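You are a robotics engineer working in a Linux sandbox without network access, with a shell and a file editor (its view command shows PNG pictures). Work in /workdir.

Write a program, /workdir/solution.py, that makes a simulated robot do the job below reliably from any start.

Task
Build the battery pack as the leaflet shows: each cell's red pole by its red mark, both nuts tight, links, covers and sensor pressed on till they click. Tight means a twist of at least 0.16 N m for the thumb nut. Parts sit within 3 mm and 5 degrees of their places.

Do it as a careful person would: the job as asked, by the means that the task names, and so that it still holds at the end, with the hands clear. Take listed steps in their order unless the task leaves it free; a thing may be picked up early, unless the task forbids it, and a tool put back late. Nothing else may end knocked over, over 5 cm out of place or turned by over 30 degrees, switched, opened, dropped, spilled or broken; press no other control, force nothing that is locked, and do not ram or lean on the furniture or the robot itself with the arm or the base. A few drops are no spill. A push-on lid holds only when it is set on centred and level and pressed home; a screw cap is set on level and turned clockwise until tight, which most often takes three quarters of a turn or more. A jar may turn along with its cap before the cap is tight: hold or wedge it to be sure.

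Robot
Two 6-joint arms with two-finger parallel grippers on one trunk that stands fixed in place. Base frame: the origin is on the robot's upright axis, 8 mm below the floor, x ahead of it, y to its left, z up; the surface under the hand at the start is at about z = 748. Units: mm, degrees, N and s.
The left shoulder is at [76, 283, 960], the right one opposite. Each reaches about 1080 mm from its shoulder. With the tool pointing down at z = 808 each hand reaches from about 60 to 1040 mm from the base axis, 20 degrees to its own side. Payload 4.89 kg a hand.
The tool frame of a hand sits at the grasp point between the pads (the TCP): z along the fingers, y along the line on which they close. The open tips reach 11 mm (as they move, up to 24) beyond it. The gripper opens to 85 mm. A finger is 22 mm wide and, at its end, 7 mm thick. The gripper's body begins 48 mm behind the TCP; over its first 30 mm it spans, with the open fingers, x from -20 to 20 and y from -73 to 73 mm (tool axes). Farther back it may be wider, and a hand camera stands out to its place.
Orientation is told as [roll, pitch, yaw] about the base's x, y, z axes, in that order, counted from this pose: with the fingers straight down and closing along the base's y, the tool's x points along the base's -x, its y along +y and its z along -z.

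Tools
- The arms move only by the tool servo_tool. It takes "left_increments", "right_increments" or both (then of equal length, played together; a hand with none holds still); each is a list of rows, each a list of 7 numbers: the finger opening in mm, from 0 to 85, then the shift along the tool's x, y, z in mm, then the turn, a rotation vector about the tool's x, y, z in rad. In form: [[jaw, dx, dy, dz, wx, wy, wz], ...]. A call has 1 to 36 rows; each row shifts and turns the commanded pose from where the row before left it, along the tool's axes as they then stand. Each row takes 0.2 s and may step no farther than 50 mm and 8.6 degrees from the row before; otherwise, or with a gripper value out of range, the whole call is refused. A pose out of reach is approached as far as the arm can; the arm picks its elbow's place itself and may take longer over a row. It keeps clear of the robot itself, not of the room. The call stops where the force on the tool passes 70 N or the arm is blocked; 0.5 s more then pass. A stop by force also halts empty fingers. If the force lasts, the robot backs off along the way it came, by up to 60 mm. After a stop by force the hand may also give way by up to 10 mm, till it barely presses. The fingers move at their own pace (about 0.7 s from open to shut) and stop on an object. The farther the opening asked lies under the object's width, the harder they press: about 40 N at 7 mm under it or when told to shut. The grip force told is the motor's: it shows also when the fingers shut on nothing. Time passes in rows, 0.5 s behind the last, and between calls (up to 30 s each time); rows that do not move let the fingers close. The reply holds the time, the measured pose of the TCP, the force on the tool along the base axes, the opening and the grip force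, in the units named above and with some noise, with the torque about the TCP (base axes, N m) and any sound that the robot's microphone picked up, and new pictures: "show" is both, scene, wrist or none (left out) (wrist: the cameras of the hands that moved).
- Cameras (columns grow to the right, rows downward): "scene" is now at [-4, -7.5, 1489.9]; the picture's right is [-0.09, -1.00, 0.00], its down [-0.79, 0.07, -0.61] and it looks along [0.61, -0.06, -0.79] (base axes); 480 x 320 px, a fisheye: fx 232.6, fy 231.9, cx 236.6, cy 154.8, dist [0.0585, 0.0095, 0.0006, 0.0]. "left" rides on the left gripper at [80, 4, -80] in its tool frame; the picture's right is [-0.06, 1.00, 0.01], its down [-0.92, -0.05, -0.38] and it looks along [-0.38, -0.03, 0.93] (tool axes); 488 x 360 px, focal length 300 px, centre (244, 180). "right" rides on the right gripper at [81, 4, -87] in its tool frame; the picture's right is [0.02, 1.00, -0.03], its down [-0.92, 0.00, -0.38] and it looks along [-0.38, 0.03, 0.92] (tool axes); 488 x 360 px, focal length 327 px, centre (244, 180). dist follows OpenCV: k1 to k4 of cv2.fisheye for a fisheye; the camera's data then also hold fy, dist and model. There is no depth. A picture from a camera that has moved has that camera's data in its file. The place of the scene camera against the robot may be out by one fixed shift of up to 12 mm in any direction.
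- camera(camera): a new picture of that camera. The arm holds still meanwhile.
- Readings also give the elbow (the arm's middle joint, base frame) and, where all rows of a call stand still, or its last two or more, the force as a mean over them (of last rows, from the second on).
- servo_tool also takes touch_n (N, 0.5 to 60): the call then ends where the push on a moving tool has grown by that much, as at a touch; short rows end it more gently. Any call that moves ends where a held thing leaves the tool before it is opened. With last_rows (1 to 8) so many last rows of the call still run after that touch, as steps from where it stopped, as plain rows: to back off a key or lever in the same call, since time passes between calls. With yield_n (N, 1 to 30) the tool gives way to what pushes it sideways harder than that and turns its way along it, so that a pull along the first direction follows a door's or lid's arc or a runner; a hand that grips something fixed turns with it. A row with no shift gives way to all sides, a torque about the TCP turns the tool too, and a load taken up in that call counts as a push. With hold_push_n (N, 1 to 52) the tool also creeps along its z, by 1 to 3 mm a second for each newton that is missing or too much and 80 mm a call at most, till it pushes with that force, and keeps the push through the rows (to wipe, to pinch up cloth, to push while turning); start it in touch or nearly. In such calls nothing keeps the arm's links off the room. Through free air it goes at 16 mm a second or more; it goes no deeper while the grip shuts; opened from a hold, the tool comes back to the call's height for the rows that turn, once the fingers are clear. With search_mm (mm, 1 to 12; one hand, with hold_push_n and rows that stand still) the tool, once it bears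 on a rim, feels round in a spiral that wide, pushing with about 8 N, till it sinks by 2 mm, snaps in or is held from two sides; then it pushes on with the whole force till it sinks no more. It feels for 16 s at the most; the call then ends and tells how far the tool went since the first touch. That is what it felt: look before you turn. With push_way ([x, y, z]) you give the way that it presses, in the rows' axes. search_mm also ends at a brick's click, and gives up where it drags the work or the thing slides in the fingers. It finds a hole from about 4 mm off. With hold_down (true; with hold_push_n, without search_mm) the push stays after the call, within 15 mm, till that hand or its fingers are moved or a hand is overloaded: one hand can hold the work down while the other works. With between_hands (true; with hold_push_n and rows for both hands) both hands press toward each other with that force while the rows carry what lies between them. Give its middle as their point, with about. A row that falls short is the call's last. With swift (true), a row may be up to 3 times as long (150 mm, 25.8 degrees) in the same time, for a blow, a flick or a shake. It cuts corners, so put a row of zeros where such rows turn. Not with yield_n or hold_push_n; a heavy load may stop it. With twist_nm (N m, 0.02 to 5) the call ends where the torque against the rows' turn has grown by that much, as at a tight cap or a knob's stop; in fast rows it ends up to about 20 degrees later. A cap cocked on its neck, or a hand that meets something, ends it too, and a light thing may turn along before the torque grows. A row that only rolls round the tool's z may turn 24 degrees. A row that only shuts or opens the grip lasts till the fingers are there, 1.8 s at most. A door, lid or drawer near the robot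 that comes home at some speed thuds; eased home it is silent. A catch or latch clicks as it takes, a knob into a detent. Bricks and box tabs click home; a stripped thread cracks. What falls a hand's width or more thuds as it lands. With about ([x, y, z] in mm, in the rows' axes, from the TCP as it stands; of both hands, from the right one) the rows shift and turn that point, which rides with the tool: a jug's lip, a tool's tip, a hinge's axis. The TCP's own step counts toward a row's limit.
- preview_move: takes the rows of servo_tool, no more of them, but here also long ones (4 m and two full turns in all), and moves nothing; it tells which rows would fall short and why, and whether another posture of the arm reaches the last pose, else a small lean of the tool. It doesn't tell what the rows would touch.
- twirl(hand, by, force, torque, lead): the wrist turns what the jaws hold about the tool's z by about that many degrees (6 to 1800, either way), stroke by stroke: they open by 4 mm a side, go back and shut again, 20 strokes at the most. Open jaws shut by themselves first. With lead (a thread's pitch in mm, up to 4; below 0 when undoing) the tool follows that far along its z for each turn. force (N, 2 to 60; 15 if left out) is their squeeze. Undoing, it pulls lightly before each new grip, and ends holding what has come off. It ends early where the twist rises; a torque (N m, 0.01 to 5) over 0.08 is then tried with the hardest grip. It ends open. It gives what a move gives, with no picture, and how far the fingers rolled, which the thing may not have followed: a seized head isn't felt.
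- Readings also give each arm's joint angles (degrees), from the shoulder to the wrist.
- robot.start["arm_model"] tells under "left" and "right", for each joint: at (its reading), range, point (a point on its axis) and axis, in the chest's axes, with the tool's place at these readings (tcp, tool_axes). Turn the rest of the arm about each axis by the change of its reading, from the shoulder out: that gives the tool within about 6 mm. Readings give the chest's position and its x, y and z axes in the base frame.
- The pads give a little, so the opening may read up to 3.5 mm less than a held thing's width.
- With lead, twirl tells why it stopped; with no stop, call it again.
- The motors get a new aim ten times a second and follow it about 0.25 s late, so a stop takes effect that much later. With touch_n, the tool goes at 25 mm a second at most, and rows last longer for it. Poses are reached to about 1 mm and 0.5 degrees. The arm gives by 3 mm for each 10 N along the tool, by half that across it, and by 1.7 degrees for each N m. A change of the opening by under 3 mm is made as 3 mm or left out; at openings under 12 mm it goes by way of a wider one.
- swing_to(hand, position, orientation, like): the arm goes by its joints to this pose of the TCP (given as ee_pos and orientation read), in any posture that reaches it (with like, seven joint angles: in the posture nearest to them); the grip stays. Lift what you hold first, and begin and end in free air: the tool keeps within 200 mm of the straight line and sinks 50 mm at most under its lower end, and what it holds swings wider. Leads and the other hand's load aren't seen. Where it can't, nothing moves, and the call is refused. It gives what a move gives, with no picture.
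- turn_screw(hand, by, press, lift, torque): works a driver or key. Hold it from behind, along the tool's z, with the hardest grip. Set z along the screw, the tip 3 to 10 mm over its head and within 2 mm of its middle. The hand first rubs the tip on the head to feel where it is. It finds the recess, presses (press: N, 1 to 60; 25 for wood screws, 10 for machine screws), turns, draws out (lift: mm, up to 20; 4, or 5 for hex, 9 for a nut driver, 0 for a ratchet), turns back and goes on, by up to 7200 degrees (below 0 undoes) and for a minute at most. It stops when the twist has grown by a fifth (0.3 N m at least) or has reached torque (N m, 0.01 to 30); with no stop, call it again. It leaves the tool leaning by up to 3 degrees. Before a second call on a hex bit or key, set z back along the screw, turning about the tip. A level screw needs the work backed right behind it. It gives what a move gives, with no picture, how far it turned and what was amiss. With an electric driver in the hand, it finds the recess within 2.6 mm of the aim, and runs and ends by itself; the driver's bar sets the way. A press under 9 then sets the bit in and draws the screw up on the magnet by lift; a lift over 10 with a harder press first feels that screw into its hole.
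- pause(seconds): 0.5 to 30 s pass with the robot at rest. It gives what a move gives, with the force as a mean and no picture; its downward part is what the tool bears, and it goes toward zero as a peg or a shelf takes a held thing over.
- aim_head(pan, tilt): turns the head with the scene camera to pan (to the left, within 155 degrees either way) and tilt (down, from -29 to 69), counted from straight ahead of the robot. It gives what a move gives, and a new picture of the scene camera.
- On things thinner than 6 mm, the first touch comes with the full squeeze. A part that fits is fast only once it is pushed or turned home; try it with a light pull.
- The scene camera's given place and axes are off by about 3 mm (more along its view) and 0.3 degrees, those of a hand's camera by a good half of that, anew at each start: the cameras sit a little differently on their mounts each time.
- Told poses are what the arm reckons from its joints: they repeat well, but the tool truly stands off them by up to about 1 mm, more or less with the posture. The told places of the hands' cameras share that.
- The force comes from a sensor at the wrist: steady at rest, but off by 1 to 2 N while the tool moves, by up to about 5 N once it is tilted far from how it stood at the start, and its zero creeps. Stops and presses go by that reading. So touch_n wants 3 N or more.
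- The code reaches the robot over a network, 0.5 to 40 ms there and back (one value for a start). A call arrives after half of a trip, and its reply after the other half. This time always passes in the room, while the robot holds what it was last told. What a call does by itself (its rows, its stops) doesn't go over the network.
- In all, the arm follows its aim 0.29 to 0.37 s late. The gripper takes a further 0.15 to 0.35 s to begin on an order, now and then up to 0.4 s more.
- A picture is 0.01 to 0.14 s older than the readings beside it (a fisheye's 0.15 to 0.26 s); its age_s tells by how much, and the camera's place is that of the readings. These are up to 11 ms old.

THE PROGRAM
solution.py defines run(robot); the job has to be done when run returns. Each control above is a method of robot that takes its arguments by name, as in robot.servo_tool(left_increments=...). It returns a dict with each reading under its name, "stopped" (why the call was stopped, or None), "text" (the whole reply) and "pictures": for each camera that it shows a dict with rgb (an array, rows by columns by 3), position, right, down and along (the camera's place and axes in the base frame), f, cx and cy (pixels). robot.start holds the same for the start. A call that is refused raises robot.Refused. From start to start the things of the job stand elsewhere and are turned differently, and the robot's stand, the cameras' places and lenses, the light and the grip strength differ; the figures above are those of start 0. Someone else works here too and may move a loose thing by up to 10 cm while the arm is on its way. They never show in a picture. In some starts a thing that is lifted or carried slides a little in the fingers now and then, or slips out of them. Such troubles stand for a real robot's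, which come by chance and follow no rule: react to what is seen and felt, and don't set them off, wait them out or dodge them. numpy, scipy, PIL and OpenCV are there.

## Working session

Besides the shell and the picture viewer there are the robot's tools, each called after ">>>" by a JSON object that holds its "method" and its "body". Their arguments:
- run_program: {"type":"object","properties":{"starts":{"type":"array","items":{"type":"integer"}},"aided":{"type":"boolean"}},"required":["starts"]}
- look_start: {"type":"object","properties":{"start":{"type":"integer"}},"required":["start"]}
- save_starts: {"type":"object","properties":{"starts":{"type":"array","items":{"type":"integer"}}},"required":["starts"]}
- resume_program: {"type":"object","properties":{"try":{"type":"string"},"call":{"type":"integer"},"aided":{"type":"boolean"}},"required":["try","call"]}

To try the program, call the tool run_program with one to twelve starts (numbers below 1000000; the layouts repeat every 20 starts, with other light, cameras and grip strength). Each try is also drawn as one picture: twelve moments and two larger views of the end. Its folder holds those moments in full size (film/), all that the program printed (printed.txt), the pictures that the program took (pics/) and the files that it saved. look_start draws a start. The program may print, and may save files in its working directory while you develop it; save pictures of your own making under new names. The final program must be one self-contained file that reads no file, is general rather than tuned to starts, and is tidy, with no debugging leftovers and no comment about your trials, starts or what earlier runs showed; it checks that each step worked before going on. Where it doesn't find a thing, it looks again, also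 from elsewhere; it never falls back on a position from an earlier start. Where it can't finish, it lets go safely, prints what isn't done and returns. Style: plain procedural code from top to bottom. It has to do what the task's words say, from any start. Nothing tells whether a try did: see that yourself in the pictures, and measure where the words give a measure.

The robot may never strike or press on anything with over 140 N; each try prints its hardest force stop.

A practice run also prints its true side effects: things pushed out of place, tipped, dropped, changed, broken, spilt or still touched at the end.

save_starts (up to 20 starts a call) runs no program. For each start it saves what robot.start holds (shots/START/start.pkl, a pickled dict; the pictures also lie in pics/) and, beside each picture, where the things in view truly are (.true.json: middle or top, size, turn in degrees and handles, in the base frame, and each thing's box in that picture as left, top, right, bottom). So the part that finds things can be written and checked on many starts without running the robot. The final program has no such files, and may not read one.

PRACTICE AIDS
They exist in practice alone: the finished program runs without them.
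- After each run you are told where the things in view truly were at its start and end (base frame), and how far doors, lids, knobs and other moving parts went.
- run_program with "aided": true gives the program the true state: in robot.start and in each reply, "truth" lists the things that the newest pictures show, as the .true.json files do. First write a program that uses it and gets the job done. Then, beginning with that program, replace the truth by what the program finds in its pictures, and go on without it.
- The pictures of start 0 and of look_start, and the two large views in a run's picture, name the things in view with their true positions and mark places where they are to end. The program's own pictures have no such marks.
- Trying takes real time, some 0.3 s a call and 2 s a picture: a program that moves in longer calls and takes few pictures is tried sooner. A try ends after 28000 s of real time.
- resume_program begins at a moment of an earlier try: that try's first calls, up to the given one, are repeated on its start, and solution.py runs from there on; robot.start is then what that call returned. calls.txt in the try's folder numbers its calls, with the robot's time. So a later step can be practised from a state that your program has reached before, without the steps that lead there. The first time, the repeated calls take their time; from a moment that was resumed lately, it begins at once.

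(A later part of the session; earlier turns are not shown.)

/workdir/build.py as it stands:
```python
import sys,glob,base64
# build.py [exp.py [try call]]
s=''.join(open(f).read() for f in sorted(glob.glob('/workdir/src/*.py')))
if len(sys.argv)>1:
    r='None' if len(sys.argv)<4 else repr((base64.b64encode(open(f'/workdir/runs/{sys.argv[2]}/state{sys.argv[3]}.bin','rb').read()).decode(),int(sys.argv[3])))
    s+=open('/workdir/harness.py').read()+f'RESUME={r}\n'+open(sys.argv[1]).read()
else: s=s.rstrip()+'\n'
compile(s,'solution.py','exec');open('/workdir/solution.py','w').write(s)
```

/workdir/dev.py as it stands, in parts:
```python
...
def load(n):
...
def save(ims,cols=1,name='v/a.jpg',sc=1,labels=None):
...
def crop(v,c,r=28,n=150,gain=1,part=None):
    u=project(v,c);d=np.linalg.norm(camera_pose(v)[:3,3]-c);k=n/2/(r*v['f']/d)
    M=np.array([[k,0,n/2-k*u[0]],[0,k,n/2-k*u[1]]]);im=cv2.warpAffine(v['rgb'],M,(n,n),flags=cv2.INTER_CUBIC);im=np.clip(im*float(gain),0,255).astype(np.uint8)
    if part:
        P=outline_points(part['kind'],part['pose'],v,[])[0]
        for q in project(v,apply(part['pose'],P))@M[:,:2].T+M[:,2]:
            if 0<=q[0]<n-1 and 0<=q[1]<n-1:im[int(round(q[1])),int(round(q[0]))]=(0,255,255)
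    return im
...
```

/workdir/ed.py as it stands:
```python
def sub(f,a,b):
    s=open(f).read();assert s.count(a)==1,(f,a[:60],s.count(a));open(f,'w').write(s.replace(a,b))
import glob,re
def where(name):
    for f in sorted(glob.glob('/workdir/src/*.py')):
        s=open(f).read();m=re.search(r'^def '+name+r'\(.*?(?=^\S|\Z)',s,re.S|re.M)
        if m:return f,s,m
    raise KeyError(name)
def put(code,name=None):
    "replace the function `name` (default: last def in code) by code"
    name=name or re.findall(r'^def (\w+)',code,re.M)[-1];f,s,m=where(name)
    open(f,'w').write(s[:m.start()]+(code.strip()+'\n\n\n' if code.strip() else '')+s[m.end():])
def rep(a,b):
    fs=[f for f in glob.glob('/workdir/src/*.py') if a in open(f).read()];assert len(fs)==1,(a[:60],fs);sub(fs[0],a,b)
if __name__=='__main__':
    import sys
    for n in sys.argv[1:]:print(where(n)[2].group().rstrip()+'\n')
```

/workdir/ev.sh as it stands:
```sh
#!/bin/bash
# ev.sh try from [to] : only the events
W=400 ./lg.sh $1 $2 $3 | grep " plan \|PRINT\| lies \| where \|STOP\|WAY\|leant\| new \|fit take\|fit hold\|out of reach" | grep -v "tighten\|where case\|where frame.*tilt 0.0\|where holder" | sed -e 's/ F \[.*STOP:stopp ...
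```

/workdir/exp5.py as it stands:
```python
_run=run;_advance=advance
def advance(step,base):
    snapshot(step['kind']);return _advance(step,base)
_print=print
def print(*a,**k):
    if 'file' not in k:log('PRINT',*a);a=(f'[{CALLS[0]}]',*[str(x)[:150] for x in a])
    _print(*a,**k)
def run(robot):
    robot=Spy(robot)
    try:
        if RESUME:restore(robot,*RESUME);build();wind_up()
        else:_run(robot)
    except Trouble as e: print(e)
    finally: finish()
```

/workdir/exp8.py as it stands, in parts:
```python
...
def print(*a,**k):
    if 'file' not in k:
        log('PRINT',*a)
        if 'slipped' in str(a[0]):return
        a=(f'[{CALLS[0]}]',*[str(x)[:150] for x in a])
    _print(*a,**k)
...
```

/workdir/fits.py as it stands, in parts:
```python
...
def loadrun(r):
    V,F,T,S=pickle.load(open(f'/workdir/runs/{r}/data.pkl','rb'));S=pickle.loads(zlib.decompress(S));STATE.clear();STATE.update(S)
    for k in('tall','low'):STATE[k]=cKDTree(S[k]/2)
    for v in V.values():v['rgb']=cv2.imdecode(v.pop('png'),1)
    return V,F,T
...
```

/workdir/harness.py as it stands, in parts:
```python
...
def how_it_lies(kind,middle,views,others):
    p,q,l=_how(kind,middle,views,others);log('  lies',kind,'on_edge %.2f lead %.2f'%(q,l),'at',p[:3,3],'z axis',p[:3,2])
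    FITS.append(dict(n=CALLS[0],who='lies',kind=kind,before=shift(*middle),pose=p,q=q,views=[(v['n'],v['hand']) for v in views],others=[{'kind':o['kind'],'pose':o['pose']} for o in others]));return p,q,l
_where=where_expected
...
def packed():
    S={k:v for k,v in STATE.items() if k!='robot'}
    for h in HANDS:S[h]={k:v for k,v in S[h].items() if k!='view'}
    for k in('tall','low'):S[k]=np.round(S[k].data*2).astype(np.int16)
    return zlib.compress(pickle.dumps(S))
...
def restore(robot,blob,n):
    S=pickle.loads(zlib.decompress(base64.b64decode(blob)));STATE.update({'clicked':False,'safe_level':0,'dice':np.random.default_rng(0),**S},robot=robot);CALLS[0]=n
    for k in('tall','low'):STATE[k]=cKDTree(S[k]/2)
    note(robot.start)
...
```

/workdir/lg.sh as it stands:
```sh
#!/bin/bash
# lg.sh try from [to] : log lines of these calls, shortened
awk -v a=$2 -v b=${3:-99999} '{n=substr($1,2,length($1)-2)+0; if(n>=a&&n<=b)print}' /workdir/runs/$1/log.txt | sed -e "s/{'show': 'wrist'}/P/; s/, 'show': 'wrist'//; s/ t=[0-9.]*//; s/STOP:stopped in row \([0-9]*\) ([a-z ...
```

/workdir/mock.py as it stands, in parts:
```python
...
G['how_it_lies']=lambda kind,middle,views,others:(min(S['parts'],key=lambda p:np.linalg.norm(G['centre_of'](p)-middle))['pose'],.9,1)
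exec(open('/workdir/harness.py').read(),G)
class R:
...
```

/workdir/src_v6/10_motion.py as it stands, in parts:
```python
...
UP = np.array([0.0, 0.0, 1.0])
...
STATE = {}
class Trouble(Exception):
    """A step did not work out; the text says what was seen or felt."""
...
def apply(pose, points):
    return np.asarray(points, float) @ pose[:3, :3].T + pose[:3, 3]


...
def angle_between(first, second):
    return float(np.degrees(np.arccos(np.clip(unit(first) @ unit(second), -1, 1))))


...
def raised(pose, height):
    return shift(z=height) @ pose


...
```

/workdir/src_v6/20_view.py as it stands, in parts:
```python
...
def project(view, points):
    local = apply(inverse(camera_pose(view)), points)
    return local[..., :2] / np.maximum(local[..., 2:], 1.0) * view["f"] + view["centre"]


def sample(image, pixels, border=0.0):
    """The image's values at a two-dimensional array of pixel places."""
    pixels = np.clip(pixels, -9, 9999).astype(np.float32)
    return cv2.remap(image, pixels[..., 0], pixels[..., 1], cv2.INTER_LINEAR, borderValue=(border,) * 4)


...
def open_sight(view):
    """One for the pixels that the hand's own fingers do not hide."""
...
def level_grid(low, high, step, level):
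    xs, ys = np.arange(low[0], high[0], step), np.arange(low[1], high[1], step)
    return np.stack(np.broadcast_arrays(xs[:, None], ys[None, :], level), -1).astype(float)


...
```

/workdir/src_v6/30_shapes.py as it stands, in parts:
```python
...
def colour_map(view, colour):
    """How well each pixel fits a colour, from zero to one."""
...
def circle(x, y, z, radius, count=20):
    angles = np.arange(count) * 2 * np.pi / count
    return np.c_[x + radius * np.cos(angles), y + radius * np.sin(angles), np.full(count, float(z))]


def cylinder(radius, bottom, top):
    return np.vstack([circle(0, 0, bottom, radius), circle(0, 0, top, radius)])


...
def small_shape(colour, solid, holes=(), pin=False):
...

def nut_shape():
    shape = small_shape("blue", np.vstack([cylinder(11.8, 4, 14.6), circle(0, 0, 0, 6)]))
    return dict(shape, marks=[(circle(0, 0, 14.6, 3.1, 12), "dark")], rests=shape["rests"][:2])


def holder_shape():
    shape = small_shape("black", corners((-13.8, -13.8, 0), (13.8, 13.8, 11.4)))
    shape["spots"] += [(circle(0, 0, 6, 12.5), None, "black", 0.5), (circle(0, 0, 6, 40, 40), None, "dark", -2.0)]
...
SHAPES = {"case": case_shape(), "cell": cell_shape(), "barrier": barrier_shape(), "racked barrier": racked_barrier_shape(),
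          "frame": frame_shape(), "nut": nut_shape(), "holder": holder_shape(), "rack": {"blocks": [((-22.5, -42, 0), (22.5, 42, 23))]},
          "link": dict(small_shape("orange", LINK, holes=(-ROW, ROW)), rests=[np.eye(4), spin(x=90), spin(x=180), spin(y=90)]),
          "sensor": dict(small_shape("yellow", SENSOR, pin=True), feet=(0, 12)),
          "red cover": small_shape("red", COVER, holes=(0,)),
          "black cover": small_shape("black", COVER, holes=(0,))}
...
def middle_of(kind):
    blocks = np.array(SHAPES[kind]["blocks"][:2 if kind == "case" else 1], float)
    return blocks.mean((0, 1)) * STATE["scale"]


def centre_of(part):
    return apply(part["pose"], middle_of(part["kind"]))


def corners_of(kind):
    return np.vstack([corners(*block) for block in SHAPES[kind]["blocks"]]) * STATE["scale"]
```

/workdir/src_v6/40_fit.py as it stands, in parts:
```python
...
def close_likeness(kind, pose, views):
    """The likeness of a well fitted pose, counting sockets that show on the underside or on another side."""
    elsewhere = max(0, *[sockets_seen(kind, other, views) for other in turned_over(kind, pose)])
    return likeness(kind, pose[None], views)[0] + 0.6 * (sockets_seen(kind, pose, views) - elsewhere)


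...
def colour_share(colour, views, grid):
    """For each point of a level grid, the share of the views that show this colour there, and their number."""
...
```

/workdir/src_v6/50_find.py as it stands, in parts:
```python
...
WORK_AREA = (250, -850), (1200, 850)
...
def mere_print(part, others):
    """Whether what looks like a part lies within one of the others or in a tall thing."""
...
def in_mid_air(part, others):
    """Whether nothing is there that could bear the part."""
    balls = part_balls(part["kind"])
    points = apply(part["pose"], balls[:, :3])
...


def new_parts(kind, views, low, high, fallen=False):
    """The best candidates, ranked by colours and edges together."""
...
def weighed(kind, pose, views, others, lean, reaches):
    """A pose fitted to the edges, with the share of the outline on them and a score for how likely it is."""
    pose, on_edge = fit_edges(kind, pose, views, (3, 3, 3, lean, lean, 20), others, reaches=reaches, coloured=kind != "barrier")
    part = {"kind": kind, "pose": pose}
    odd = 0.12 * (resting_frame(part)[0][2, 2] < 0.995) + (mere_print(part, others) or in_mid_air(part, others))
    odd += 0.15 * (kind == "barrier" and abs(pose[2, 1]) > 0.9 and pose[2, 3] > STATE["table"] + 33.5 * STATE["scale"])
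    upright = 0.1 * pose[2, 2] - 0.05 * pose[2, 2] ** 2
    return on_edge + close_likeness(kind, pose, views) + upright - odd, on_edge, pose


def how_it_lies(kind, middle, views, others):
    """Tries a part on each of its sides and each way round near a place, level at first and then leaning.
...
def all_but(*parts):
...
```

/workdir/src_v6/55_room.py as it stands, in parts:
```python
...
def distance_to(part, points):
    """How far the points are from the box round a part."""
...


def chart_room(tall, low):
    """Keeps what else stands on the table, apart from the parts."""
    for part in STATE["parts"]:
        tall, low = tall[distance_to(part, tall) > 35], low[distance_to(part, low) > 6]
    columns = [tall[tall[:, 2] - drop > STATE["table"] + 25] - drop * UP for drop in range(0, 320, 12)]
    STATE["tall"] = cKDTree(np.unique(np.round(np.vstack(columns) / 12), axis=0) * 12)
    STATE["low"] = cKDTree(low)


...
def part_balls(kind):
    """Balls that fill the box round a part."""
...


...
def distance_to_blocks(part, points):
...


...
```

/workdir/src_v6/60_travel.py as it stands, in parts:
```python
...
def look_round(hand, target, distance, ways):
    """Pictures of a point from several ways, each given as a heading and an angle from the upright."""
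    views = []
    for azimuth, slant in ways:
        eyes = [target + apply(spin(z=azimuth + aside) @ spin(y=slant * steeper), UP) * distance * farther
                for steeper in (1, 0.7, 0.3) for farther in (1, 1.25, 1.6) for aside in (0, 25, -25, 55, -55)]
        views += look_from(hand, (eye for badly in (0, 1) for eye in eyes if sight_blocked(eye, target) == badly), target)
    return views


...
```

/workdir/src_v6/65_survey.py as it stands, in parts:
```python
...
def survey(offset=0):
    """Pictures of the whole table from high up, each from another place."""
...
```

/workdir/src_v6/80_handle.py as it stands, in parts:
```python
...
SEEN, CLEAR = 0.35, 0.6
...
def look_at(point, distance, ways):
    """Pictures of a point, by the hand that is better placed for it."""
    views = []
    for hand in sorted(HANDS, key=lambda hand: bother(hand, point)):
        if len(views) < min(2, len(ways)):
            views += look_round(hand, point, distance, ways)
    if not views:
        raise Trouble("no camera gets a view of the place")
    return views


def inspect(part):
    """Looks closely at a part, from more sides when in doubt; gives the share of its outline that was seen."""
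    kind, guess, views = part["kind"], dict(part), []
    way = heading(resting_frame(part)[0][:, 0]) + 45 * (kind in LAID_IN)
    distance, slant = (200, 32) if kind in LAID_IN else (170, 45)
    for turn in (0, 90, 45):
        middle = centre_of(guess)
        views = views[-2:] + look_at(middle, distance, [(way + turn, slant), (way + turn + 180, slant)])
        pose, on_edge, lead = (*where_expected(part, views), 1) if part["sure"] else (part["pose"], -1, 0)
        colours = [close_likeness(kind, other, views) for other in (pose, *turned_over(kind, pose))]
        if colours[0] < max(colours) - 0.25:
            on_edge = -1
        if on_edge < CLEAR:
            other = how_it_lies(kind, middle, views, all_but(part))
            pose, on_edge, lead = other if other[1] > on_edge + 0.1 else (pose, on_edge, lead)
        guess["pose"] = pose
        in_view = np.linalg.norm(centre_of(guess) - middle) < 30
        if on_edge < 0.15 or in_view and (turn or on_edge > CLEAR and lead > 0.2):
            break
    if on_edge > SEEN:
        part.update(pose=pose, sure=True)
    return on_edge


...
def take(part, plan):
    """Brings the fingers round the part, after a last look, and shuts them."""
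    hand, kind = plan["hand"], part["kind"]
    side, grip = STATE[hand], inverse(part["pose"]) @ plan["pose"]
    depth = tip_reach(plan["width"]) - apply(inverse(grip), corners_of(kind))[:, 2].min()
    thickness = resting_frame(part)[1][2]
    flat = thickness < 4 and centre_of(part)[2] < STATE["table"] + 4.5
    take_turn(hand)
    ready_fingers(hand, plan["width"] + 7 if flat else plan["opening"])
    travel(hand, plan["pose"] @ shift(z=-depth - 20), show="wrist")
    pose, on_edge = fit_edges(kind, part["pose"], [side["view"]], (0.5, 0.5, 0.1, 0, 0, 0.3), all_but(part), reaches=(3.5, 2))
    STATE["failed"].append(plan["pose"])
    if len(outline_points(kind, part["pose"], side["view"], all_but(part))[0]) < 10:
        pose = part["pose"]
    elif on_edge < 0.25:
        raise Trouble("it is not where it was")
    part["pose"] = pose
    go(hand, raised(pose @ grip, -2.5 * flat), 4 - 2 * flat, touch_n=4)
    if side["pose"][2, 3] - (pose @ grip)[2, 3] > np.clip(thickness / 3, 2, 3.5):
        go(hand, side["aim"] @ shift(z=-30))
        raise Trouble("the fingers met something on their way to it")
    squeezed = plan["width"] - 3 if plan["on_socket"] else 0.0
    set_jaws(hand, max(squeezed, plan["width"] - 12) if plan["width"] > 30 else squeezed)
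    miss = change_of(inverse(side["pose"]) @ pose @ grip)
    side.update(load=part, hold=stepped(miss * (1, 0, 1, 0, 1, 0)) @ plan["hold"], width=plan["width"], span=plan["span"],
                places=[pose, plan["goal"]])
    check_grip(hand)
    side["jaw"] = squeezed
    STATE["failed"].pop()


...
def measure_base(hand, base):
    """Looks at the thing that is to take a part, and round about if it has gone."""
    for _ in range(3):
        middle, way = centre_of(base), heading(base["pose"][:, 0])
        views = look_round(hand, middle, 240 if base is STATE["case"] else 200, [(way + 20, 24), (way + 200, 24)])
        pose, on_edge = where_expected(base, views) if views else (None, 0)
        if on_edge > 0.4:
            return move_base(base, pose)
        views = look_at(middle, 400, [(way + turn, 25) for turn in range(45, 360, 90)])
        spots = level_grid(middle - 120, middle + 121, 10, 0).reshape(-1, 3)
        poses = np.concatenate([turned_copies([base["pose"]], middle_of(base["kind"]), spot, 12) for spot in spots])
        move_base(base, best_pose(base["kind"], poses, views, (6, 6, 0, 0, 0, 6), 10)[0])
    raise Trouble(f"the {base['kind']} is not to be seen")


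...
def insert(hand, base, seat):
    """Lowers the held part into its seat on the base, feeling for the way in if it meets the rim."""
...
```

```bash
cd /workdir && ls runs/038_start155 | head -30; ls runs/038_start155/film | head -20; grep -n "leant" runs/038_start155/log.txt | cut -c1-420
```

```text
calls.txt
data.pkl
film
film.png
log.txt
pics
printed.txt
solution.py
state118.bin
state150.bin
state154.bin
state160.bin
state166.bin
state178.bin
state187.bin
state191.bin
state197.bin
state202.bin
state209.bin
state217.bin
state39.bin
state52.bin
state65.bin
state78.bin
00_0s.png
01_38s.png
02_65s.png
03_109s.png
04_197s.png
05_289s.png
06_365s.png
07_515s.png
08_725s.png
09_966s.png
10_1079s.png
11_1244s.png
304:[196] look_round>look_from>follow l 34 {'show': 'wrist'} t=1046.9 [987.2, 270.4, 887.1] F [0.0, 0.4, -0.6] T [-0.07, 0.01, 0.03] w 85.2 0.0  the left forearm leant on something, up to 49 N
305:[197] look_round>look_from>follow l 2 {'show': 'wrist'} t=1048.8 [988.6, 259.2, 887.1] F [0.3, 0.6, -1.1] T [-0.11, 0.05, 0.02] w 85.2 0.0 STOP:stopped in row 2 (left hand): the arm was blocked (forearm on something outside); the comm the left forearm leant on something, up to 75 N
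314:[202] look_round>look_from>follow l 36  t=1078.8 [970.6, 261.1, 962.8] F [0.3, 1.0, -0.5] T [-0.16, 0.07, 0.01] w 85.2 0.2 STOP:stopped in row 35 (left hand): the arm was blocked; the commanded pose is now the measured the left forearm leant on something, up to 63 N
```

View /workdir/runs/038_start155/film/10_1079s.png

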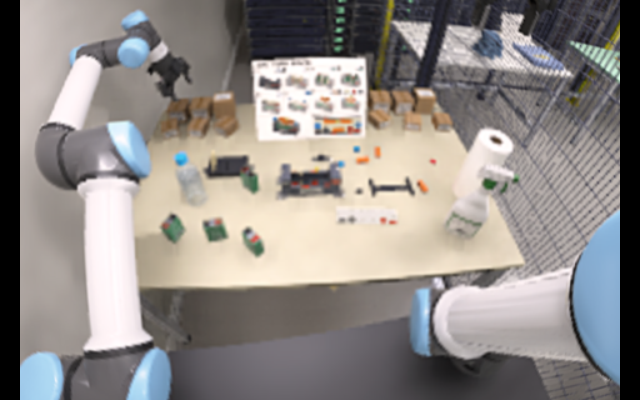

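```bash
cd /workdir && cat fits.py | head -50; cat t24.py | head -40
```

```text
"fits.py try [call numbers or kinds...] : overlay sheets of the logged fits"
from dev import *
import zlib
def loadrun(r):
    V,F,T,S=pickle.load(open(f'/workdir/runs/{r}/data.pkl','rb'));S=pickle.loads(zlib.decompress(S));STATE.clear();STATE.update(S)
    for k in('tall','low'):STATE[k]=cKDTree(S[k]/2)
    for v in V.values():v['rgb']=cv2.imdecode(v.pop('png'),1)
    return V,F,T
if __name__=='__main__':
    V,F,T=loadrun(sys.argv[1]);ims=[];L=[];a=sys.argv[2:];n=300
    if a and a[0].startswith('n='):n=int(a.pop(0)[2:])
    for f in F:
        if str(f['n']) in a or f['kind'] in a or f['who'] in a or f"{f['n']}:{f['kind'][:3]}" in a:
            for k in f['views'][-4:]:
                v=V[k];r=np.linalg.norm(np.ptp(corners_of(f['kind']),axis=0))*.5+6
                ims.append(crop(v,centre_of(f),r,n,min(2,230/np.percentile(v['rgb'],97)),f));L.append(f"{k[0]} {f['who']} {f['q']:.2f}")
    save(ims,min(len(ims),1500//n),labels=L)
from t23 import *
from multiprocessing import Pool
fe=dev.fit_edges;C=CHANNELS['tan']
def job(i):
    r,f,vs,t,S=D[i];STATE.update(S);o=[];cv2.setNumThreads(1)
    for mode in range(1):
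        CHANNELS['tan']=(0,0,0) if mode==1 else C
        dev.fit_edges=(lambda *a,**k:fe(*a,**k,coloured=False)) if mode==2 else fe
        p,q,l=how_it_lies('barrier',f['before'][:3,3],vs,f['others'])
        tilt=angle_between(p[:3,2],UP);bad=abs(abs(tilt-90)-abs(t['tilt']-90))>6
        o.append('%s q%.2f l%.2f e%.1f'%('BAD' if bad else '   ',q,l,np.linalg.norm(apply(p,middle_of('barrier'))-t['centre'])))
    return ' '.join([r[:3]+r[9:],str(f['n']),'tilt',str(t['tilt']),*o])
print(*[s+("\n" if i%3==2 else " |") for i,s in enumerate(Pool(2).map(job,[i for i,d in enumerate(D) if d[1]["n"]<385]))])
```

```bash
cd /workdir && export OMP_NUM_THREADS=1 OPENBLAS_NUM_THREADS=1 && cat > t25.py <<'EOF'
"true against false 'lies' fits: on_edge, likeness, colour share in the first views"
from fits import *
import glob,os
from multiprocessing import Pool
def job(r):
    V,F,T=loadrun(r);out=[];first=[v for (n,h),v in V.items() if 1<n<=26];cv2.setNumThreads(1)
    for f in F:
        if f['who']!='lies' or f['q']<.3:continue
        k=f['kind'];c=centre_of(f);vs=[V[x] for x in f['views']]
        tr=[t for n,ts in T if f['n']-4<=n<=f['n'] for t in ts if k.split()[-1] in t['name'] ]
        e=min([np.linalg.norm(c-t['centre']) for t in tr]+[999])
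        pts=apply(f['pose'],SHAPES[k]['spots'][0][0]*STATE['scale'])[None];col=SHAPES[k]['spots'][0][2];fo=se=0
        for v in first:
            px=project(v,pts);sh=sample(open_sight(v),px);fo=fo+(sh*sample(colour_map(v,col),px)).sum();se=se+sh.sum()
        out.append((k,r[:3]+r[9:],f['n'],round(f['q'],2),round(close_likeness(k,f['pose'],vs),2),round(fo/max(se,1),2),round(e)))
        for v in vs:
            for x in list(v):
                if x not in('hand','told','f','centre','tool','opening','n','rgb'):del v[x]
    return out
R=sorted(os.path.basename(os.path.dirname(p)) for p in glob.glob('runs/03[5-8]*/data.pkl'))
O=sum(Pool(2).map(job,R,1),[]);pickle.dump(O,open('t25.pkl','wb'))
for k in sorted({o[0] for o in O}):
    good=np.array([o[3:6] for o in O if o[0]==k and o[6]<22]);print(k,'true',len(good),'q',np.percentile(good[:,0],[0,10,50]),'like',np.percentile(good[:,1],[0,5,10,50]),'before',np.percentile(good[:,2],[50,90,100]))
    print('  false',*[f"{o[1]}:{o[2]} q{o[3]} l{o[4]:.2f} b{o[5]:.2f}|" for o in O if o[0]==k and o[6]>=22][:34])
EOF
time python t25.py
```

```text
barrier true 106 q [0.31 0.41 0.67] like [0.66 0.91 0.94 1.26] before [0.   0.24 0.62]
  false 038155:89 q0.38 l0.91 b0.69| 038155:91 q0.36 l0.91 b0.92| 038155:139 q0.47 l1.12 b0.00| 038155:146 q0.56 l1.44 b1.00| 038155:149 q0.56 l1.31 b1.00| 038155:153 q0.61 l1.05 b1.00| 038155:157 q0.59 l1.06 b1.00| 038155:159 q0.64 l1.14 b1.00| 038155:163 q0.59 l1.07 b1.00| 038155:165 q0.62 l1.15 b1.00| 038155:169 q0.58 l1.09 b1.00| 038155:171 q0.65 l1.17 b1.00| 038155:181 q0.64 l1.14 b1.00| 038155:183 q0.55 l1.20 b1.00| 038155:190 q0.61 l1.07 b1.00| 038155:194 q0.57 l1.06 b1.00| 038155:200 q0.58 l1.04 b1.00| 038155:205 q0.55 l1.03 b1.00| 038155:208 q0.63 l1.13 b1.00| 038155:213 q0.56 l1.03 b1.00| 038155:216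 q0.6 l1.13 b1.00| 038155:221 q0.59 l1.03 b1.00| 038155:224 q0.61 l1.11 b1.00|
black cover true 17 q [0.3 0.5 0.9] like [0.71 0.83 0.86 1.51] before [0.84 0.91 0.93]
  false 038140:607 q0.42 l0.86 b0.79| 038140:611 q0.35 l0.86 b0.78| 038140:613 q0.36 l0.81 b0.82| 038140:615 q0.36 l0.53 b0.71| 038140:623 q0.38 l0.16 b0.67| 038140:628 q0.56 l0.88 b0.34| 038140:654 q0.3 l0.78 b0.78| 038140:656 q0.33 l0.84 b0.84| 038140:665 q0.31 l0.61 b0.79| 038140:670 q0.31 l0.54 b0.64| 038140:674 q0.32 l0.70 b0.71| 038140:705 q0.37 l0.86 b0.85| 038140:713 q0.35 l0.64 b0.92| 038140:718 q0.3 l0.65 b0.79| 038140:720 q0.34 l0.78 b0.86| 038140:736 q0.32 l0.77 b0.71| 038140:738 q0.39 l1.03 b0.77| 038140:740 q0.34 l0.73 b0.83| 038140:769 q0.34 l0.47 b0.91| 038152:843 q0.3 l0.16 b0.08| 038152:847 q0.31 l0.33 b0.21| 038152:850 q0.41 l0.50 b0.99| 038152:852 q0.32 l0.46 b0.98|
cell true 26 q [0.52 0.57 0.66] like [1.35 1.37 1.4  1.8 ] before [0.   0.04 0.15]
  false
frame true 12 q [0.9  0.9  0.91] like [0.85 0.94 1.02 1.06] before [0.   0.19 0.56]
  false 037131:288 q0.92 l0.79 b0.00|
link true 66 q [0.4  0.8  0.87] like [0.47 1.06 1.18 1.73] before [0.52 0.93 0.99]
  false 037137:496 q0.31 l0.50 b0.00| 038152:613 q0.89 l1.52 b0.01|
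nut true 29 q [0.52 0.57 0.88] like [1.07 1.11 1.16 1.69] before [0.69 0.8  0.84]
  false 038152:439 q0.44 l1.20 b0.00| 038152:442 q0.45 l1.13 b0.00| 038152:455 q0.47 l1.17 b0.00| 038152:457 q0.46 l1.15 b0.00| 038152:464 q0.79 l1.68 b0.00| 038152:466 q0.73 l1.74 b0.00|
red cover true 14 q [0.46 0.54 0.89] like [1.02 1.31 1.53 2.  ] before [0.43 0.85 0.88]
  false 038143:666 q0.94 l2.03 b0.86| 038152:771 q0.86 l1.78 b0.00|
sensor true 29 q [0.39 0.76 0.84] like [0.73 1.24 1.55 1.84] before [0.35 0.74 0.8 ]
  false
real	0m12.710s
user	0m18.592s
sys	0m2.199s
```

```bash
cd /workdir && export OMP_NUM_THREADS=1 OPENBLAS_NUM_THREADS=1 && cat > /tmp/e.py <<'EOF'
import sys;sys.path.insert(0,'/workdir')
from ed import *
rep('''    flat = thickness < 4 and centre_of(part)[2] < STATE["table"] + 4.5
''','''    deeper = np.clip(centre_of(part)[2] - STATE["table"] + 1, 2.5, 6) if thickness < 4 else 0
''')
rep('plan["width"] + 7 if flat else','plan["width"] + 7 if deeper else')
rep('raised(pose @ grip, -2.5 * flat), 4 - 2 * flat,','raised(pose @ grip, -deeper), 2 if deeper else 4,')
rep('''+ (mere_print(part, others) or in_mid_air(part, others))''','''+ 2 * (mere_print(part, others) or in_mid_air(part, others))''')
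put('''
def there_from_the_start(part):
    """Whether the first pictures already showed something else of the part's colour at its place."""
    kind, colour = part["kind"], SHAPES[part["kind"]]["colour"]
    if any(distance_to(known, centre_of(part)) < 40 for known in STATE["stock"] if known["kind"] in (kind, "case")):
        return False
    return colour_seen(colour, STATE["first views"], apply(part["pose"], part_balls(kind)[:, :3])) > 0.6


def find_again(part):
    """Looks for a part that is not where it was: near by, in a wider circle, then on the whole table."""
    kind, middle, repeats, checked = part["kind"], np.r_[centre_of(part)[:2], STATE["table"] + 30], STATE["searches"], []
    STATE["parts"] = all_but(part)
    try:
        for reach, enough in ((170, CLEAR), (320, 0.48), (900, SEEN)):
            ways = [(azimuth + reach + 30 * repeats, 25 + 8 * repeats) for azimuth in range(0, 360, 90)]
            views = look_at(middle, 200 + reach, ways) if reach < 900 else survey(20 + 20 * repeats)
            low, high = np.maximum(middle[:2] - reach, WORK_AREA[0]), np.minimum(middle[:2] + reach, WORK_AREA[1])
            likely = [found for found in (new_parts(kind, views, low, high, fallen=True) if views else [])
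                      if found["score"] > 0.5 and not (part.get("handled") and there_from_the_start(found))]
            for found in [None, *likely[:3]]:
                if found and all(np.linalg.norm(centre_of(found) - centre_of(other)) > 15 for other in checked):
                    found["score"] = inspect(found)
                    checked.append(found)
                if any(other["score"] > enough for other in checked):
                    return part.update(max(checked, key=lambda other: other["score"]))
    finally:
        STATE["parts"].append(part)
    STATE["searches"] += 1
    raise Trouble("it is not to be seen")
''')
EOF
python why.py 038_start140 $(grep "snapshot sensor" runs/038_start140/log.txt | tail -1 | tr -d '[]' | cut -d' ' -f1) 2>&1 | tail -20; cat why.py
```

```text
sensor [688.81 -62.73 839.15] [ 0.05 -1.    0.  ]
plain left lean 0 [0. 0. 0.] w 11 cost 1225 ('slack 116', [(-6.3, 'link18', 18), (-3.5, 'cell1', 4)])
plain left lean 0 [0. 0. 0.] w 11 cost 1225 ('slack 116', [(-6.3, 'link18', 8), (-3.5, 'cell1', 3)])
right left lean 39 [0. 0. 0.] w 11 cost 2104 ('slack -9', [(-6.3, 'link18', 18), (-3.5, 'cell1', 4)])
right left lean 39 [0. 0. 0.] w 11 cost 2104 ('slack -9', [(-6.3, 'link18', 12), (-3.5, 'cell1', 3)])
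rough left lean 26 [-1. 12. -0.] w 11 cost 2120 ('slack 2', [(-6.3, 'link18', 18), (-4.6, 'cell1', 18)])
rough left lean 26 [-1. 12. -0.] w 11 cost 2120 ('slack 2', [(-6.3, 'link18', 8), (-4.6, 'cell1', 12)])
PLAN right 1216.6 0.0 None [ -0.  19.  12. -69. -69. -69.]
"why.py TRY CALL [kind] : what speaks against the grips on the loose parts of a kind in a snapshot"
from dev import *
import zlib
def loadsnap(r,n):
    S=pickle.loads(zlib.decompress(open(f'/workdir/runs/{r}/state{n}.bin','rb').read()));STATE.clear();STATE.update({'margin':12,'safe_level':0,'dice':np.random.default_rng(0),**S})
    for k in('tall','low'):STATE[k]=cKDTree(S[k]/2)
def blame(hand,pose,opening,without):
    b=hand_balls(hand,opening);b=np.vstack([np.c_[apply(pose,b[:,:3]),b[:,3]],arm_balls(hand,pose)]);m=b[:,:3]
    ab=m[:,2]-STATE['table'];ab[:8]=4*ab[:8]-3
    D={'tall':STATE['tall'].query(m)[0]-12,'low':STATE['low'].query(m)[0],'table':ab,'side':STATE['side_room']-abs(m[:,1]-STATE['middle'])}
    for i,p in enumerate(all_but(*without)):D[p['kind']+str(i)]=distance_to_blocks(p,m)
    L=sorted(((round(float((d-b[:,3]).min()),1),k,int((d-b[:,3]).argmin())) for k,d in D.items()))[:2]
    return 'slack %.0f'%posture(hand,pose)['slack'],L
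if __name__=='__main__':
    loadsnap(sys.argv[1],sys.argv[2])
    kind=next(s for s in STATE['steps'] if not s['done'])['kind']
    for p in STATE['parts']:
        if p['kind']==kind and not p.get('fitted'):
            print(kind,centre_of(p),p['pose'][:3,2])
            for name,G in(('plain',plain_grips(p,(0,10,20,30),True)),('right',righting_grips(p)),('rough',rough_grips(p))):
                for g in rated(p,G)[:2]:print(name,g['hand'],'lean %.0f'%angle_between(g['pose'][:3,2],-UP),turn_of(g['askew']).round(),'w %.0f cost %.0f'%(g['width'],g['cost']),blame(g['hand'],g['pose'],g['opening'],[p]))
            st=next(s for s in STATE['steps'] if not s['done']);base=next(q for q in STATE['parts'] if q['kind']==st['base'])
            g=make_plan(p,base,st['seat']);print('PLAN',g.get('hand'),g['cost'],g.get('fuss'),g.get('base',{}).get('kind'),'pose' in g and change_of(inverse(p['pose'])@g['pose']@DOWNWARD).round())
```

```bash
cd /workdir && export OMP_NUM_THREADS=1 OPENBLAS_NUM_THREADS=1 && cat > /tmp/e.py <<'EOF'
import sys;sys.path.insert(0,'/workdir')
from ed import *
rep('''    flat = thickness < 4 and centre_of(part)[2] < STATE["table"] + 4.5
''','''    deeper = np.clip(centre_of(part)[2] - STATE["table"] + 1, 2.5, 6) if thickness < 4 else 0
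''')
rep('plan["width"] + 7 if flat else','plan["width"] + 7 if deeper else')
rep('raised(pose @ grip, -2.5 * flat), 4 - 2 * flat,','raised(pose @ grip, -deeper), 2 if deeper else 4,')
rep('''+ (mere_print(part, others) or in_mid_air(part, others))''','''+ 2.5 * (mere_print(part, others) or in_mid_air(part, others))''')
put('''
def there_from_the_start(part):
    """Whether the first pictures already showed something else of the part's colour at its place."""
    kind, middle = part["kind"], centre_of(part)
    if any(distance_to(known, middle) < 40 for known in STATE["stock"] if known["kind"] in (kind, "case")):
        return False
    patch = level_grid(middle - 4, middle + 5, 4, middle[2])
    return colour_share(SHAPES[kind]["colour"], STATE["first views"], patch)[0].mean() > 0.6


def find_again(part):
    """Looks for a part that is not where it was: near by, in a wider circle, then on the whole table."""
    kind, middle, repeats, checked = part["kind"], np.r_[centre_of(part)[:2], STATE["table"] + 30], STATE["searches"], []
    STATE["parts"] = all_but(part)
    try:
        for reach, enough in ((170, CLEAR), (320, 0.48), (900, SEEN)):
            ways = [(azimuth + reach + 30 * repeats, 25 + 8 * repeats) for azimuth in range(0, 360, 90) if reach < 900]
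            views = look_at(middle, 200 + reach, ways) or survey(20 + 20 * repeats)
            low, high = np.maximum(middle[:2] - reach, WORK_AREA[0]), np.minimum(middle[:2] + reach, WORK_AREA[1])
            likely = [found for found in new_parts(kind, views, low, high, fallen=True)
                      if found["score"] > 0.5 and not (part.get("handled") and there_from_the_start(found))]
            for found in [None, *likely[:3]]:
                if found and all(np.linalg.norm(centre_of(found) - centre_of(other)) > 15 for other in checked):
                    found["score"] = inspect(found)
                    checked.append(found)
                if any(other["score"] > enough for other in checked):
                    return part.update(max(checked, key=lambda other: other["score"]))
    finally:
        STATE["parts"].append(part)
    STATE["searches"] += 1
    raise Trouble("it is not to be seen")
''')
rep('''    if not views:
        raise Trouble("no camera gets a view of the place")
    return views''','''    return views''')
rep('''slant), (way + turn + 180, slant)])
''','''slant), (way + turn + 180, slant)])
        if not views:
            return 0.0
''')
rep('''for turn in range(45, 360, 90)])
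''','''for turn in range(45, 360, 90)]) or survey()
''')
rep('''    side["jaw"] = squeezed
''','''    side["jaw"], part["handled"] = squeezed, True
''')
rep('''    chart_room(tall, low)
    STATE["bench"]''','''    chart_room(tall, low)
    STATE["first views"], STATE["stock"] = views, [dict(part) for part in STATE["parts"]]
    STATE["bench"]''')
sub('harness.py',"if k!='robot'}","if k not in('robot','first views')}")
sub('harness.py',"{'clicked':False,","{'first views':[],'stock':[],'clicked':False,")
EOF
python /tmp/e.py && ./ev.sh 038_start152 425 480 | cut -c1-140
```

```text
[429] PRINT DROP nut [191. 114. 98.]
[429] PRINT nut: it has slipped out of the fingers
[436] new nut [ 763 -197 738]1.68
[439] lies nut 0.44 lead 0.10 at [ 762.66 -197.1 726.2 ] z axis [0. 0. 1.]
[442] lies nut 0.45 lead 0.09 at [ 762.41 -197.19 726.24] z axis [0. 0. 1.]
[446] new nut [ 763 -198 740]1.38 [1175 -87 765]0.68
[446] PRINT nut: no camera gets a view of the place
[448] lies nut 0.00 lead 0.05 at [ 843. -249.5 731.28] z axis [0. 0. 1.]
[453] new nut [ 763 -197 738]1.68
[455] lies nut 0.47 lead 0.13 at [ 762.45 -197.12 726.31] z axis [0. 0. 1.]
[457] lies nut 0.46 lead 0.12 at [ 762.09 -197.08 726.26] z axis [0. 0. 1.]
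[461] new nut [704 50 796]1.16 [1184 -88 766]0.70
[464] lies nut 0.79 lead 0.27 at [715.65 12.33 830.1 ] z axis [ 0.6 0.68 -0.43]
[466] lies nut 0.73 lead 0.22 at [721.86 18.77 817.29] z axis [-0.04 -0.03 1. ]
[466] plan nut left lean 3 fuss 0 cost 5 frame [ 725.63 -142.56 816.35]
[469] fit take nut 0.88 at [721.76 18.95 817.29] yaw -51.8 tilt 2.6
[474] PRINT nut: it does not come free
[476] where nut 0.93 at [721.85 18.9 817.01] yaw -51.6 tilt 2.5
[476] plan nut left lean 2 fuss 0 cost 55 frame [ 726.4 -142.44 817.16]
[479] fit take nut 0.91 at [721.73 18.35 817.02] yaw -51.6 tilt 2.5
```

```bash
cd /workdir && export OMP_NUM_THREADS=1 OPENBLAS_NUM_THREADS=1 && python fits.py 038_start152 n=300 442 && python - <<'EOF'
from fits import *
V,F,T=loadrun('038_start152');print(STATE['table'],STATE['scale'])
for n,ts in T:
    if n in(427,436,439,442):print(n,[t for t in ts if 'nut' in t['name']])
import glob,os
for p in sorted(glob.glob('runs/0[23]*/data.pkl')):
    T=pickle.load(open(p,'rb'))[2];s={}
    for n,ts in T:
        for t in ts:
            if 'nut' in t['name'] and t.get('tilt',0)>100:s.setdefault(round(t['tilt']/10)*10,n)
    if s:print(p,s)
EOF
```

```text
731.2751036368403 1.0161370957865414
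427 [{'name': 'thumb nut', 'centre': [843.0, -249.0, 809.0], 'yaw': 49.0, 'tilt': 0, 'foot_top_z': [801.0, 817.0]}, {'name': 'thumb nut', 'centre': [721.0, 18.0, 825.0], 'yaw': 19.0, 'tilt': 0, 'foot_top_z': [817.0, 832.0]}]
runs/030_start13/data.pkl {100: 347}
runs/037_start137/data.pkl {180: 97}
runs/038_start152/data.pkl {180: 428}
```

View /workdir/v/a.jpg

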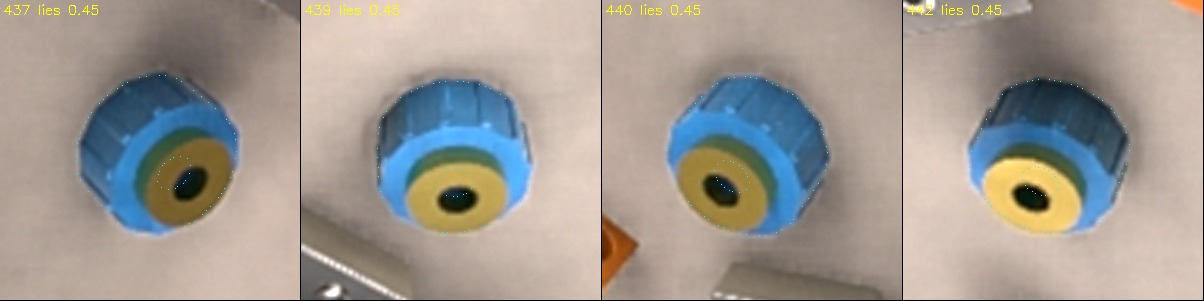

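```bash
cd /workdir && export OMP_NUM_THREADS=1 OPENBLAS_NUM_THREADS=1 && cat > t26.py <<'EOF'
"re-run how_it_lies for a kind on logged views and compare with the truth"
from fits import *
import glob,os
from multiprocessing import Pool
K=sys.argv[1]
def job(r):
    V,F,T=loadrun(r);out=[];cv2.setNumThreads(1)
    for f in F:
        if f['who']!='lies' or f['kind']!=K or f['q']<.3:continue
        c=centre_of(f);vs=[V[x] for x in f['views']]
        tr=[(abs(n-f['n'])*.01+np.linalg.norm(c-t['centre']),t) for n,ts in T if f['n']-12<=n<=f['n']+1 for t in ts if K.split()[-1] in t['name'] ]
        if not tr:continue
        e0,t=min(tr,key=lambda a:a[0])
        if e0>20:continue
        p,q,l=how_it_lies(K,f['before'][:3,3],vs,f['others']);tilt=angle_between(p[:3,2],UP)
        out.append((r[:3]+r[9:],f['n'],t['tilt'],round(tilt),round(f['q'],2),round(q,2),round(l,2),round(e0,1),round(np.linalg.norm(apply(p,middle_of(K))-t['centre']),1)))
    return out
R=sorted(os.path.basename(os.path.dirname(p)) for p in glob.glob(f'runs/{sys.argv[2]}*/data.pkl'))
O=sum(Pool(2).map(job,R,1),[]);A=np.array([o[2:] for o in O],float);up=A[:,0]<10
print(len(O),'upright: q old/new, lead, err old/new',A[up,2:].mean(0).round(2),'min',A[up,2:].min(0),'max tilt',A[up,1].max())
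for o in O:
    if o[2]>=10 or o[3]>=10:print(*o)
EOF
cat > /tmp/e.py <<'EOF'
import sys;sys.path.insert(0,'/workdir')
from ed import *
put('''
def nut_shape():
    shape = small_shape("blue", np.vstack([cylinder(11.8, 4, 14.6), circle(0, 0, 0, 6)]))
    shape["spots"] += [(circle(0, 0, 0, 5.2, 8), -UP, "tan", 0.5), (circle(0, 0, 14.6, 5.2, 8), UP, "tan", -0.5)]
    return dict(shape, marks=[(circle(0, 0, 14.6, 3.1, 12), "dark"), (circle(0, 0, 0, 2.8, 12)[::-1], "dark"),
                              (circle(0, 0, 0, 7.3)[::-1], "yellow")])
''')
EOF
python /tmp/e.py; python build.py exp5.py; time python t26.py nut '03[0-8]'
```

```text
121 upright: q old/new, lead, err old/new [0.9  0.9  0.49 0.85 0.87] min [0.52 0.31 0.   0.1  0.1 ] max tilt 90.0
03322 274 90 89 0.71 0.68 0.82 2.6 1.0
03322 276 90 90 0.54 0.59 0.91 0.9 0.9
037125 284 0 90 0.87 0.48 0.08 1.2 2.7
037134 246 0 90 0.52 0.31 0.0 2.5 2.6
037137 275 180 180 0.58 0.74 0.76 3.5 0.5
037137 277 180 180 0.58 0.7 0.73 3.5 0.5
037137 298 180 180 0.57 0.71 0.85 3.4 0.7
037137 300 180 178 0.56 0.67 0.69 3.5 0.7
037137 308 180 180 0.59 0.74 0.76 3.6 0.7
037137 310 180 180 0.57 0.71 0.69 3.6 0.7
038152 439 177 180 0.44 0.57 0.7 5.5 1.5
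real	0m59.845s
user	1m45.644s
sys	0m8.036s
```

```bash
cd /workdir && export OMP_NUM_THREADS=1 OPENBLAS_NUM_THREADS=1 && cat > t27.py <<'EOF'
"t27.py TRY:CALL ... : re-run how_it_lies and draw it"
from fits import *
ims=[];L=[]
for a in sys.argv[1:]:
    r,n=a.split(':');V,F,T=loadrun(r);f=[f for f in F if f['who']=='lies' and f['n']==int(n)][0];vs=[V[x] for x in f['views']]
    p,q,l=how_it_lies(f['kind'],f['before'][:3,3],vs,f['others']);g=dict(f,pose=p);print(a,'old',f['pose'][:3,2],'new',p[:3,2],round(q,2),centre_of(g))
    for v in vs[-2:]:
        ims.append(crop(v,centre_of(g),np.linalg.norm(np.ptp(corners_of(f['kind']),axis=0))*.5+2,250,min(2,230/np.percentile(v['rgb'],97)),g));L.append(f"{a} {q:.2f}")
save(ims,min(len(ims),4),labels=L)
EOF
python t27.py 037_start125:284 037_start134:246 037_start137:275 038_start152:439
```

```text
037_start125:284 old [0. 0. 1.] new [ 0.46 -0.89  0.  ] 0.48 [603.79  80.33 820.38]
037_start134:246 old [0.84 0.16 0.51] new [0.57 0.82 0.  ] 0.31 [ 802.25 -309.45  753.96]
037_start137:275 old [0. 0. 1.] new [-0. -0. -1.] 0.74 [ 655.24 -159.3   754.29]
038_start152:439 old [0. 0. 1.] new [-0.  0. -1.] 0.57 [ 762.67 -197.08  737.61]
```

View /workdir/v/a.jpg

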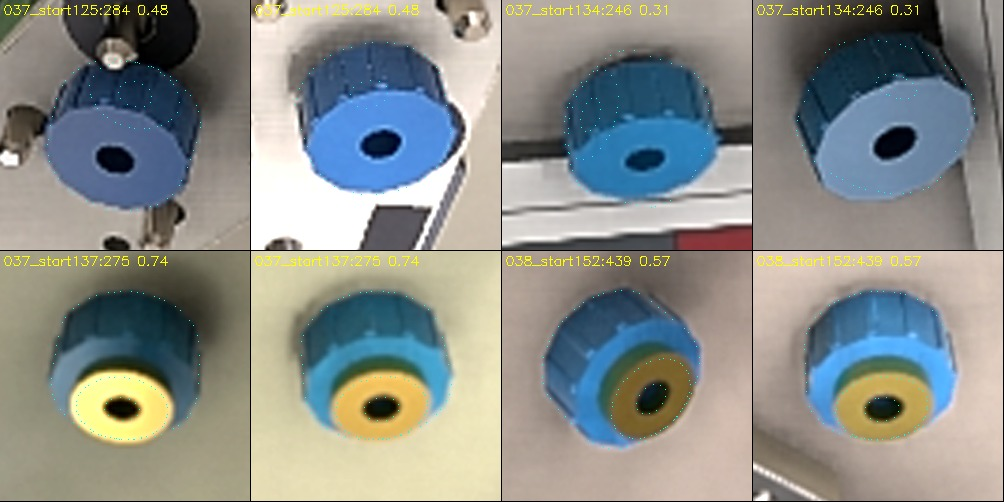

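```bash
cd /workdir && export OMP_NUM_THREADS=1 OPENBLAS_NUM_THREADS=1 && ./ev.sh 037_start134 240 262 | cut -c1-140; ./ev.sh 037_start137 270 345 | cut -c1-140; python - <<'EOF'
from fits import *
V,F,T=loadrun('037_start134');f=[f for f in F if f['who']=='lies' and f['n']==246][0]
t=min([t for n,ts in T if n==246 for t in ts if 'nut' in t['name']],key=lambda t:np.linalg.norm(centre_of(f)-t['centre']))
c=np.array(t['centre']);print(t,STATE['table'],[STATE['tall'].query_ball_point(c,r,return_length=True) for r in(20,25,28,30,32)])
EOF
```

```text
[242] PRINT DROP nut [154. 141. 117.]
[242] PRINT nut: it has slipped out of the fingers
[246] lies nut 0.52 lead 0.05 at [ 794.8 -308.92 750.06] z axis [0.84 0.16 0.51]
[250] lies nut 0.82 lead 0.21 at [ 803.09 -307.77 746.05] z axis [0. 0. 1.]
[250] plan nut right lean 23 fuss 39 cost 187 table [ 500. -136.06 746.37]
[251] fit take nut 0.89 at [ 802.8 -307.44 746.03] yaw 49.7 tilt 0.0
[254] TIGHTWAY right room -11 -11 30 [ 790.48 -307.7 805.19]
[255] fit hold nut 0.87 at [ 500.18 -135.87 776.7 ]
[262] where nut 0.91 at [ 500.04 -135.82 746.16] yaw 44.7 tilt 0.3
[262] plan nut right lean 0 fuss 0 cost 2 frame [631.75 -59.46 826.44]
[273] new nut [ 655 -159 755]1.60
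[275] lies nut 0.58 lead 0.09 at [ 655.21 -159.32 743.28] z axis [0. 0. 1.]
[277] lies nut 0.58 lead 0.15 at [ 655.39 -159.07 743.33] z axis [-0.02 -0.02 1. ]
[283] new nut [ 652 -159 759]1.07
[283] plan nut right lean 2 fuss 0 cost 2 frame [558.99 48.13 829.73]
[287] fit take nut 0.60 at [ 655.36 -159.36 743.32] yaw 64.3 tilt 1.6
[293] PRINT DROP nut [129. 97. 121.]
[293] PRINT nut: it has slipped out of the fingers
[298] lies nut 0.57 lead 0.15 at [ 674.52 -167.24 743.4 ] z axis [0. 0. 1.]
[300] lies nut 0.56 lead 0.10 at [ 675.01 -166.8 743.33] z axis [-0.04 -0.02 1. ]
[305] new nut [ 675 -167 755]1.71
[308] lies nut 0.59 lead 0.14 at [ 674.6 -167.03 743.27] z axis [0. 0. 1.]
[310] lies nut 0.57 lead 0.14 at [ 674.6 -167.11 743.22] z axis [0. 0. 1.]
[315] new nut [ 672 -168 756]1.13
[315] plan nut right lean 0 fuss 0 cost 2 frame [559.32 48.6 830.9 ]
[318] fit take nut 0.68 at [ 674.62 -166.91 743.22] yaw -26.2 tilt 0.0
[322] fit hold nut 0.68 at [559.08 48.39 864.41]
{'name': 'thumb nut', 'centre': [803.0, -307.0, 754.0], 'yaw': 104.0, 'tilt': 0, 'foot_top_z': [747.0, 761.0]} 746.3709477433142 [np.int64(0), np.int64(0), np.int64(0), np.int64(2), np.int64(2)]
```

```bash
cd /workdir && export OMP_NUM_THREADS=1 OPENBLAS_NUM_THREADS=1 && cat > /tmp/e.py <<'EOF'
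import sys;sys.path.insert(0,'/workdir')
from ed import *
rep('''+ 2.5 * (mere_print(part, others) or in_mid_air(part, others))
''','''+ (mere_print(part, others) or in_mid_air(part, others))
    odd += 2 * any(distance_to_blocks(other, centre_of(part)) == 0 for other in others if other["kind"] == kind)
''')
rep('(circle(0, 0, 0, 7.3)[::-1], "yellow")','(circle(0, 0, 0, 7.8)[::-1], "any")')
rep('circle(0, 0, 0, 6)]))','circle(0, 0, 0, 7.8)]))')
sub('harness.py',"{'kind':o['kind'],'pose':o['pose']} for o in others]));return p,q,l","{'kind':o['kind'],'pose':o['pose'],'fitted':o.get('fitted')} for o in others]));return p,q,l")
sub('fits.py',"    return V,F,T","""    for f in F:
        for o in f['others']:
            if o['kind']=='frame':o['fitted']=o['pose'][2,3]>STATE['table']+65
    return V,F,T""")
EOF
python /tmp/e.py; python build.py exp5.py; python t26.py nut '03[0-8]'; sed -i 's/(circle(0, 0, 0, 7.8)\[::-1\], "any")/(circle(0, 0, 0, 7.8)[::-1], "yellow")/' src/30_shapes.py;  python build.py exp5.py; python t26.py nut '03[378]'
```

```text
121 upright: q old/new, lead, err old/new [0.9  0.9  0.41 0.85 0.85] min [0.52 0.42 0.09 0.1  0.1 ] max tilt 90.0
03322 274 90 90 0.71 0.71 0.79 2.6 1.0
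03322 276 90 90 0.54 0.61 0.92 0.9 0.9
037134 246 0 90 0.52 0.42 0.09 2.5 2.4
037137 275 180 180 0.58 0.7 0.72 3.5 0.5
037137 277 180 180 0.58 0.72 0.74 3.5 0.4
037137 298 180 180 0.57 0.71 0.82 3.4 0.6
037137 300 180 180 0.56 0.71 0.74 3.5 0.6
037137 308 180 180 0.59 0.74 0.72 3.6 0.6
037137 310 180 180 0.57 0.74 0.74 3.6 0.6
038152 439 177 180 0.44 0.63 0.74 5.5 1.6
56 upright: q old/new, lead, err old/new [0.89 0.89 0.47 0.95 0.95] min [0.52 0.34 0.13 0.3  0.3 ] max tilt 90.0
03322 274 90 90 0.71 0.59 0.61 2.6 1.0
03322 276 90 90 0.54 0.55 0.88 0.9 0.9
037134 246 0 90 0.52 0.34 0.13 2.5 2.5
037137 275 180 179 0.58 0.66 0.71 3.5 0.4
037137 277 180 180 0.58 0.68 0.74 3.5 0.4
037137 298 180 178 0.57 0.7 0.81 3.4 0.6
037137 300 180 179 0.56 0.68 0.72 3.5 0.7
037137 308 180 180 0.59 0.69 0.74 3.6 0.7
037137 310 180 180 0.57 0.69 0.71 3.6 0.6
038152 439 177 180 0.44 0.61 0.72 5.5 1.6
```

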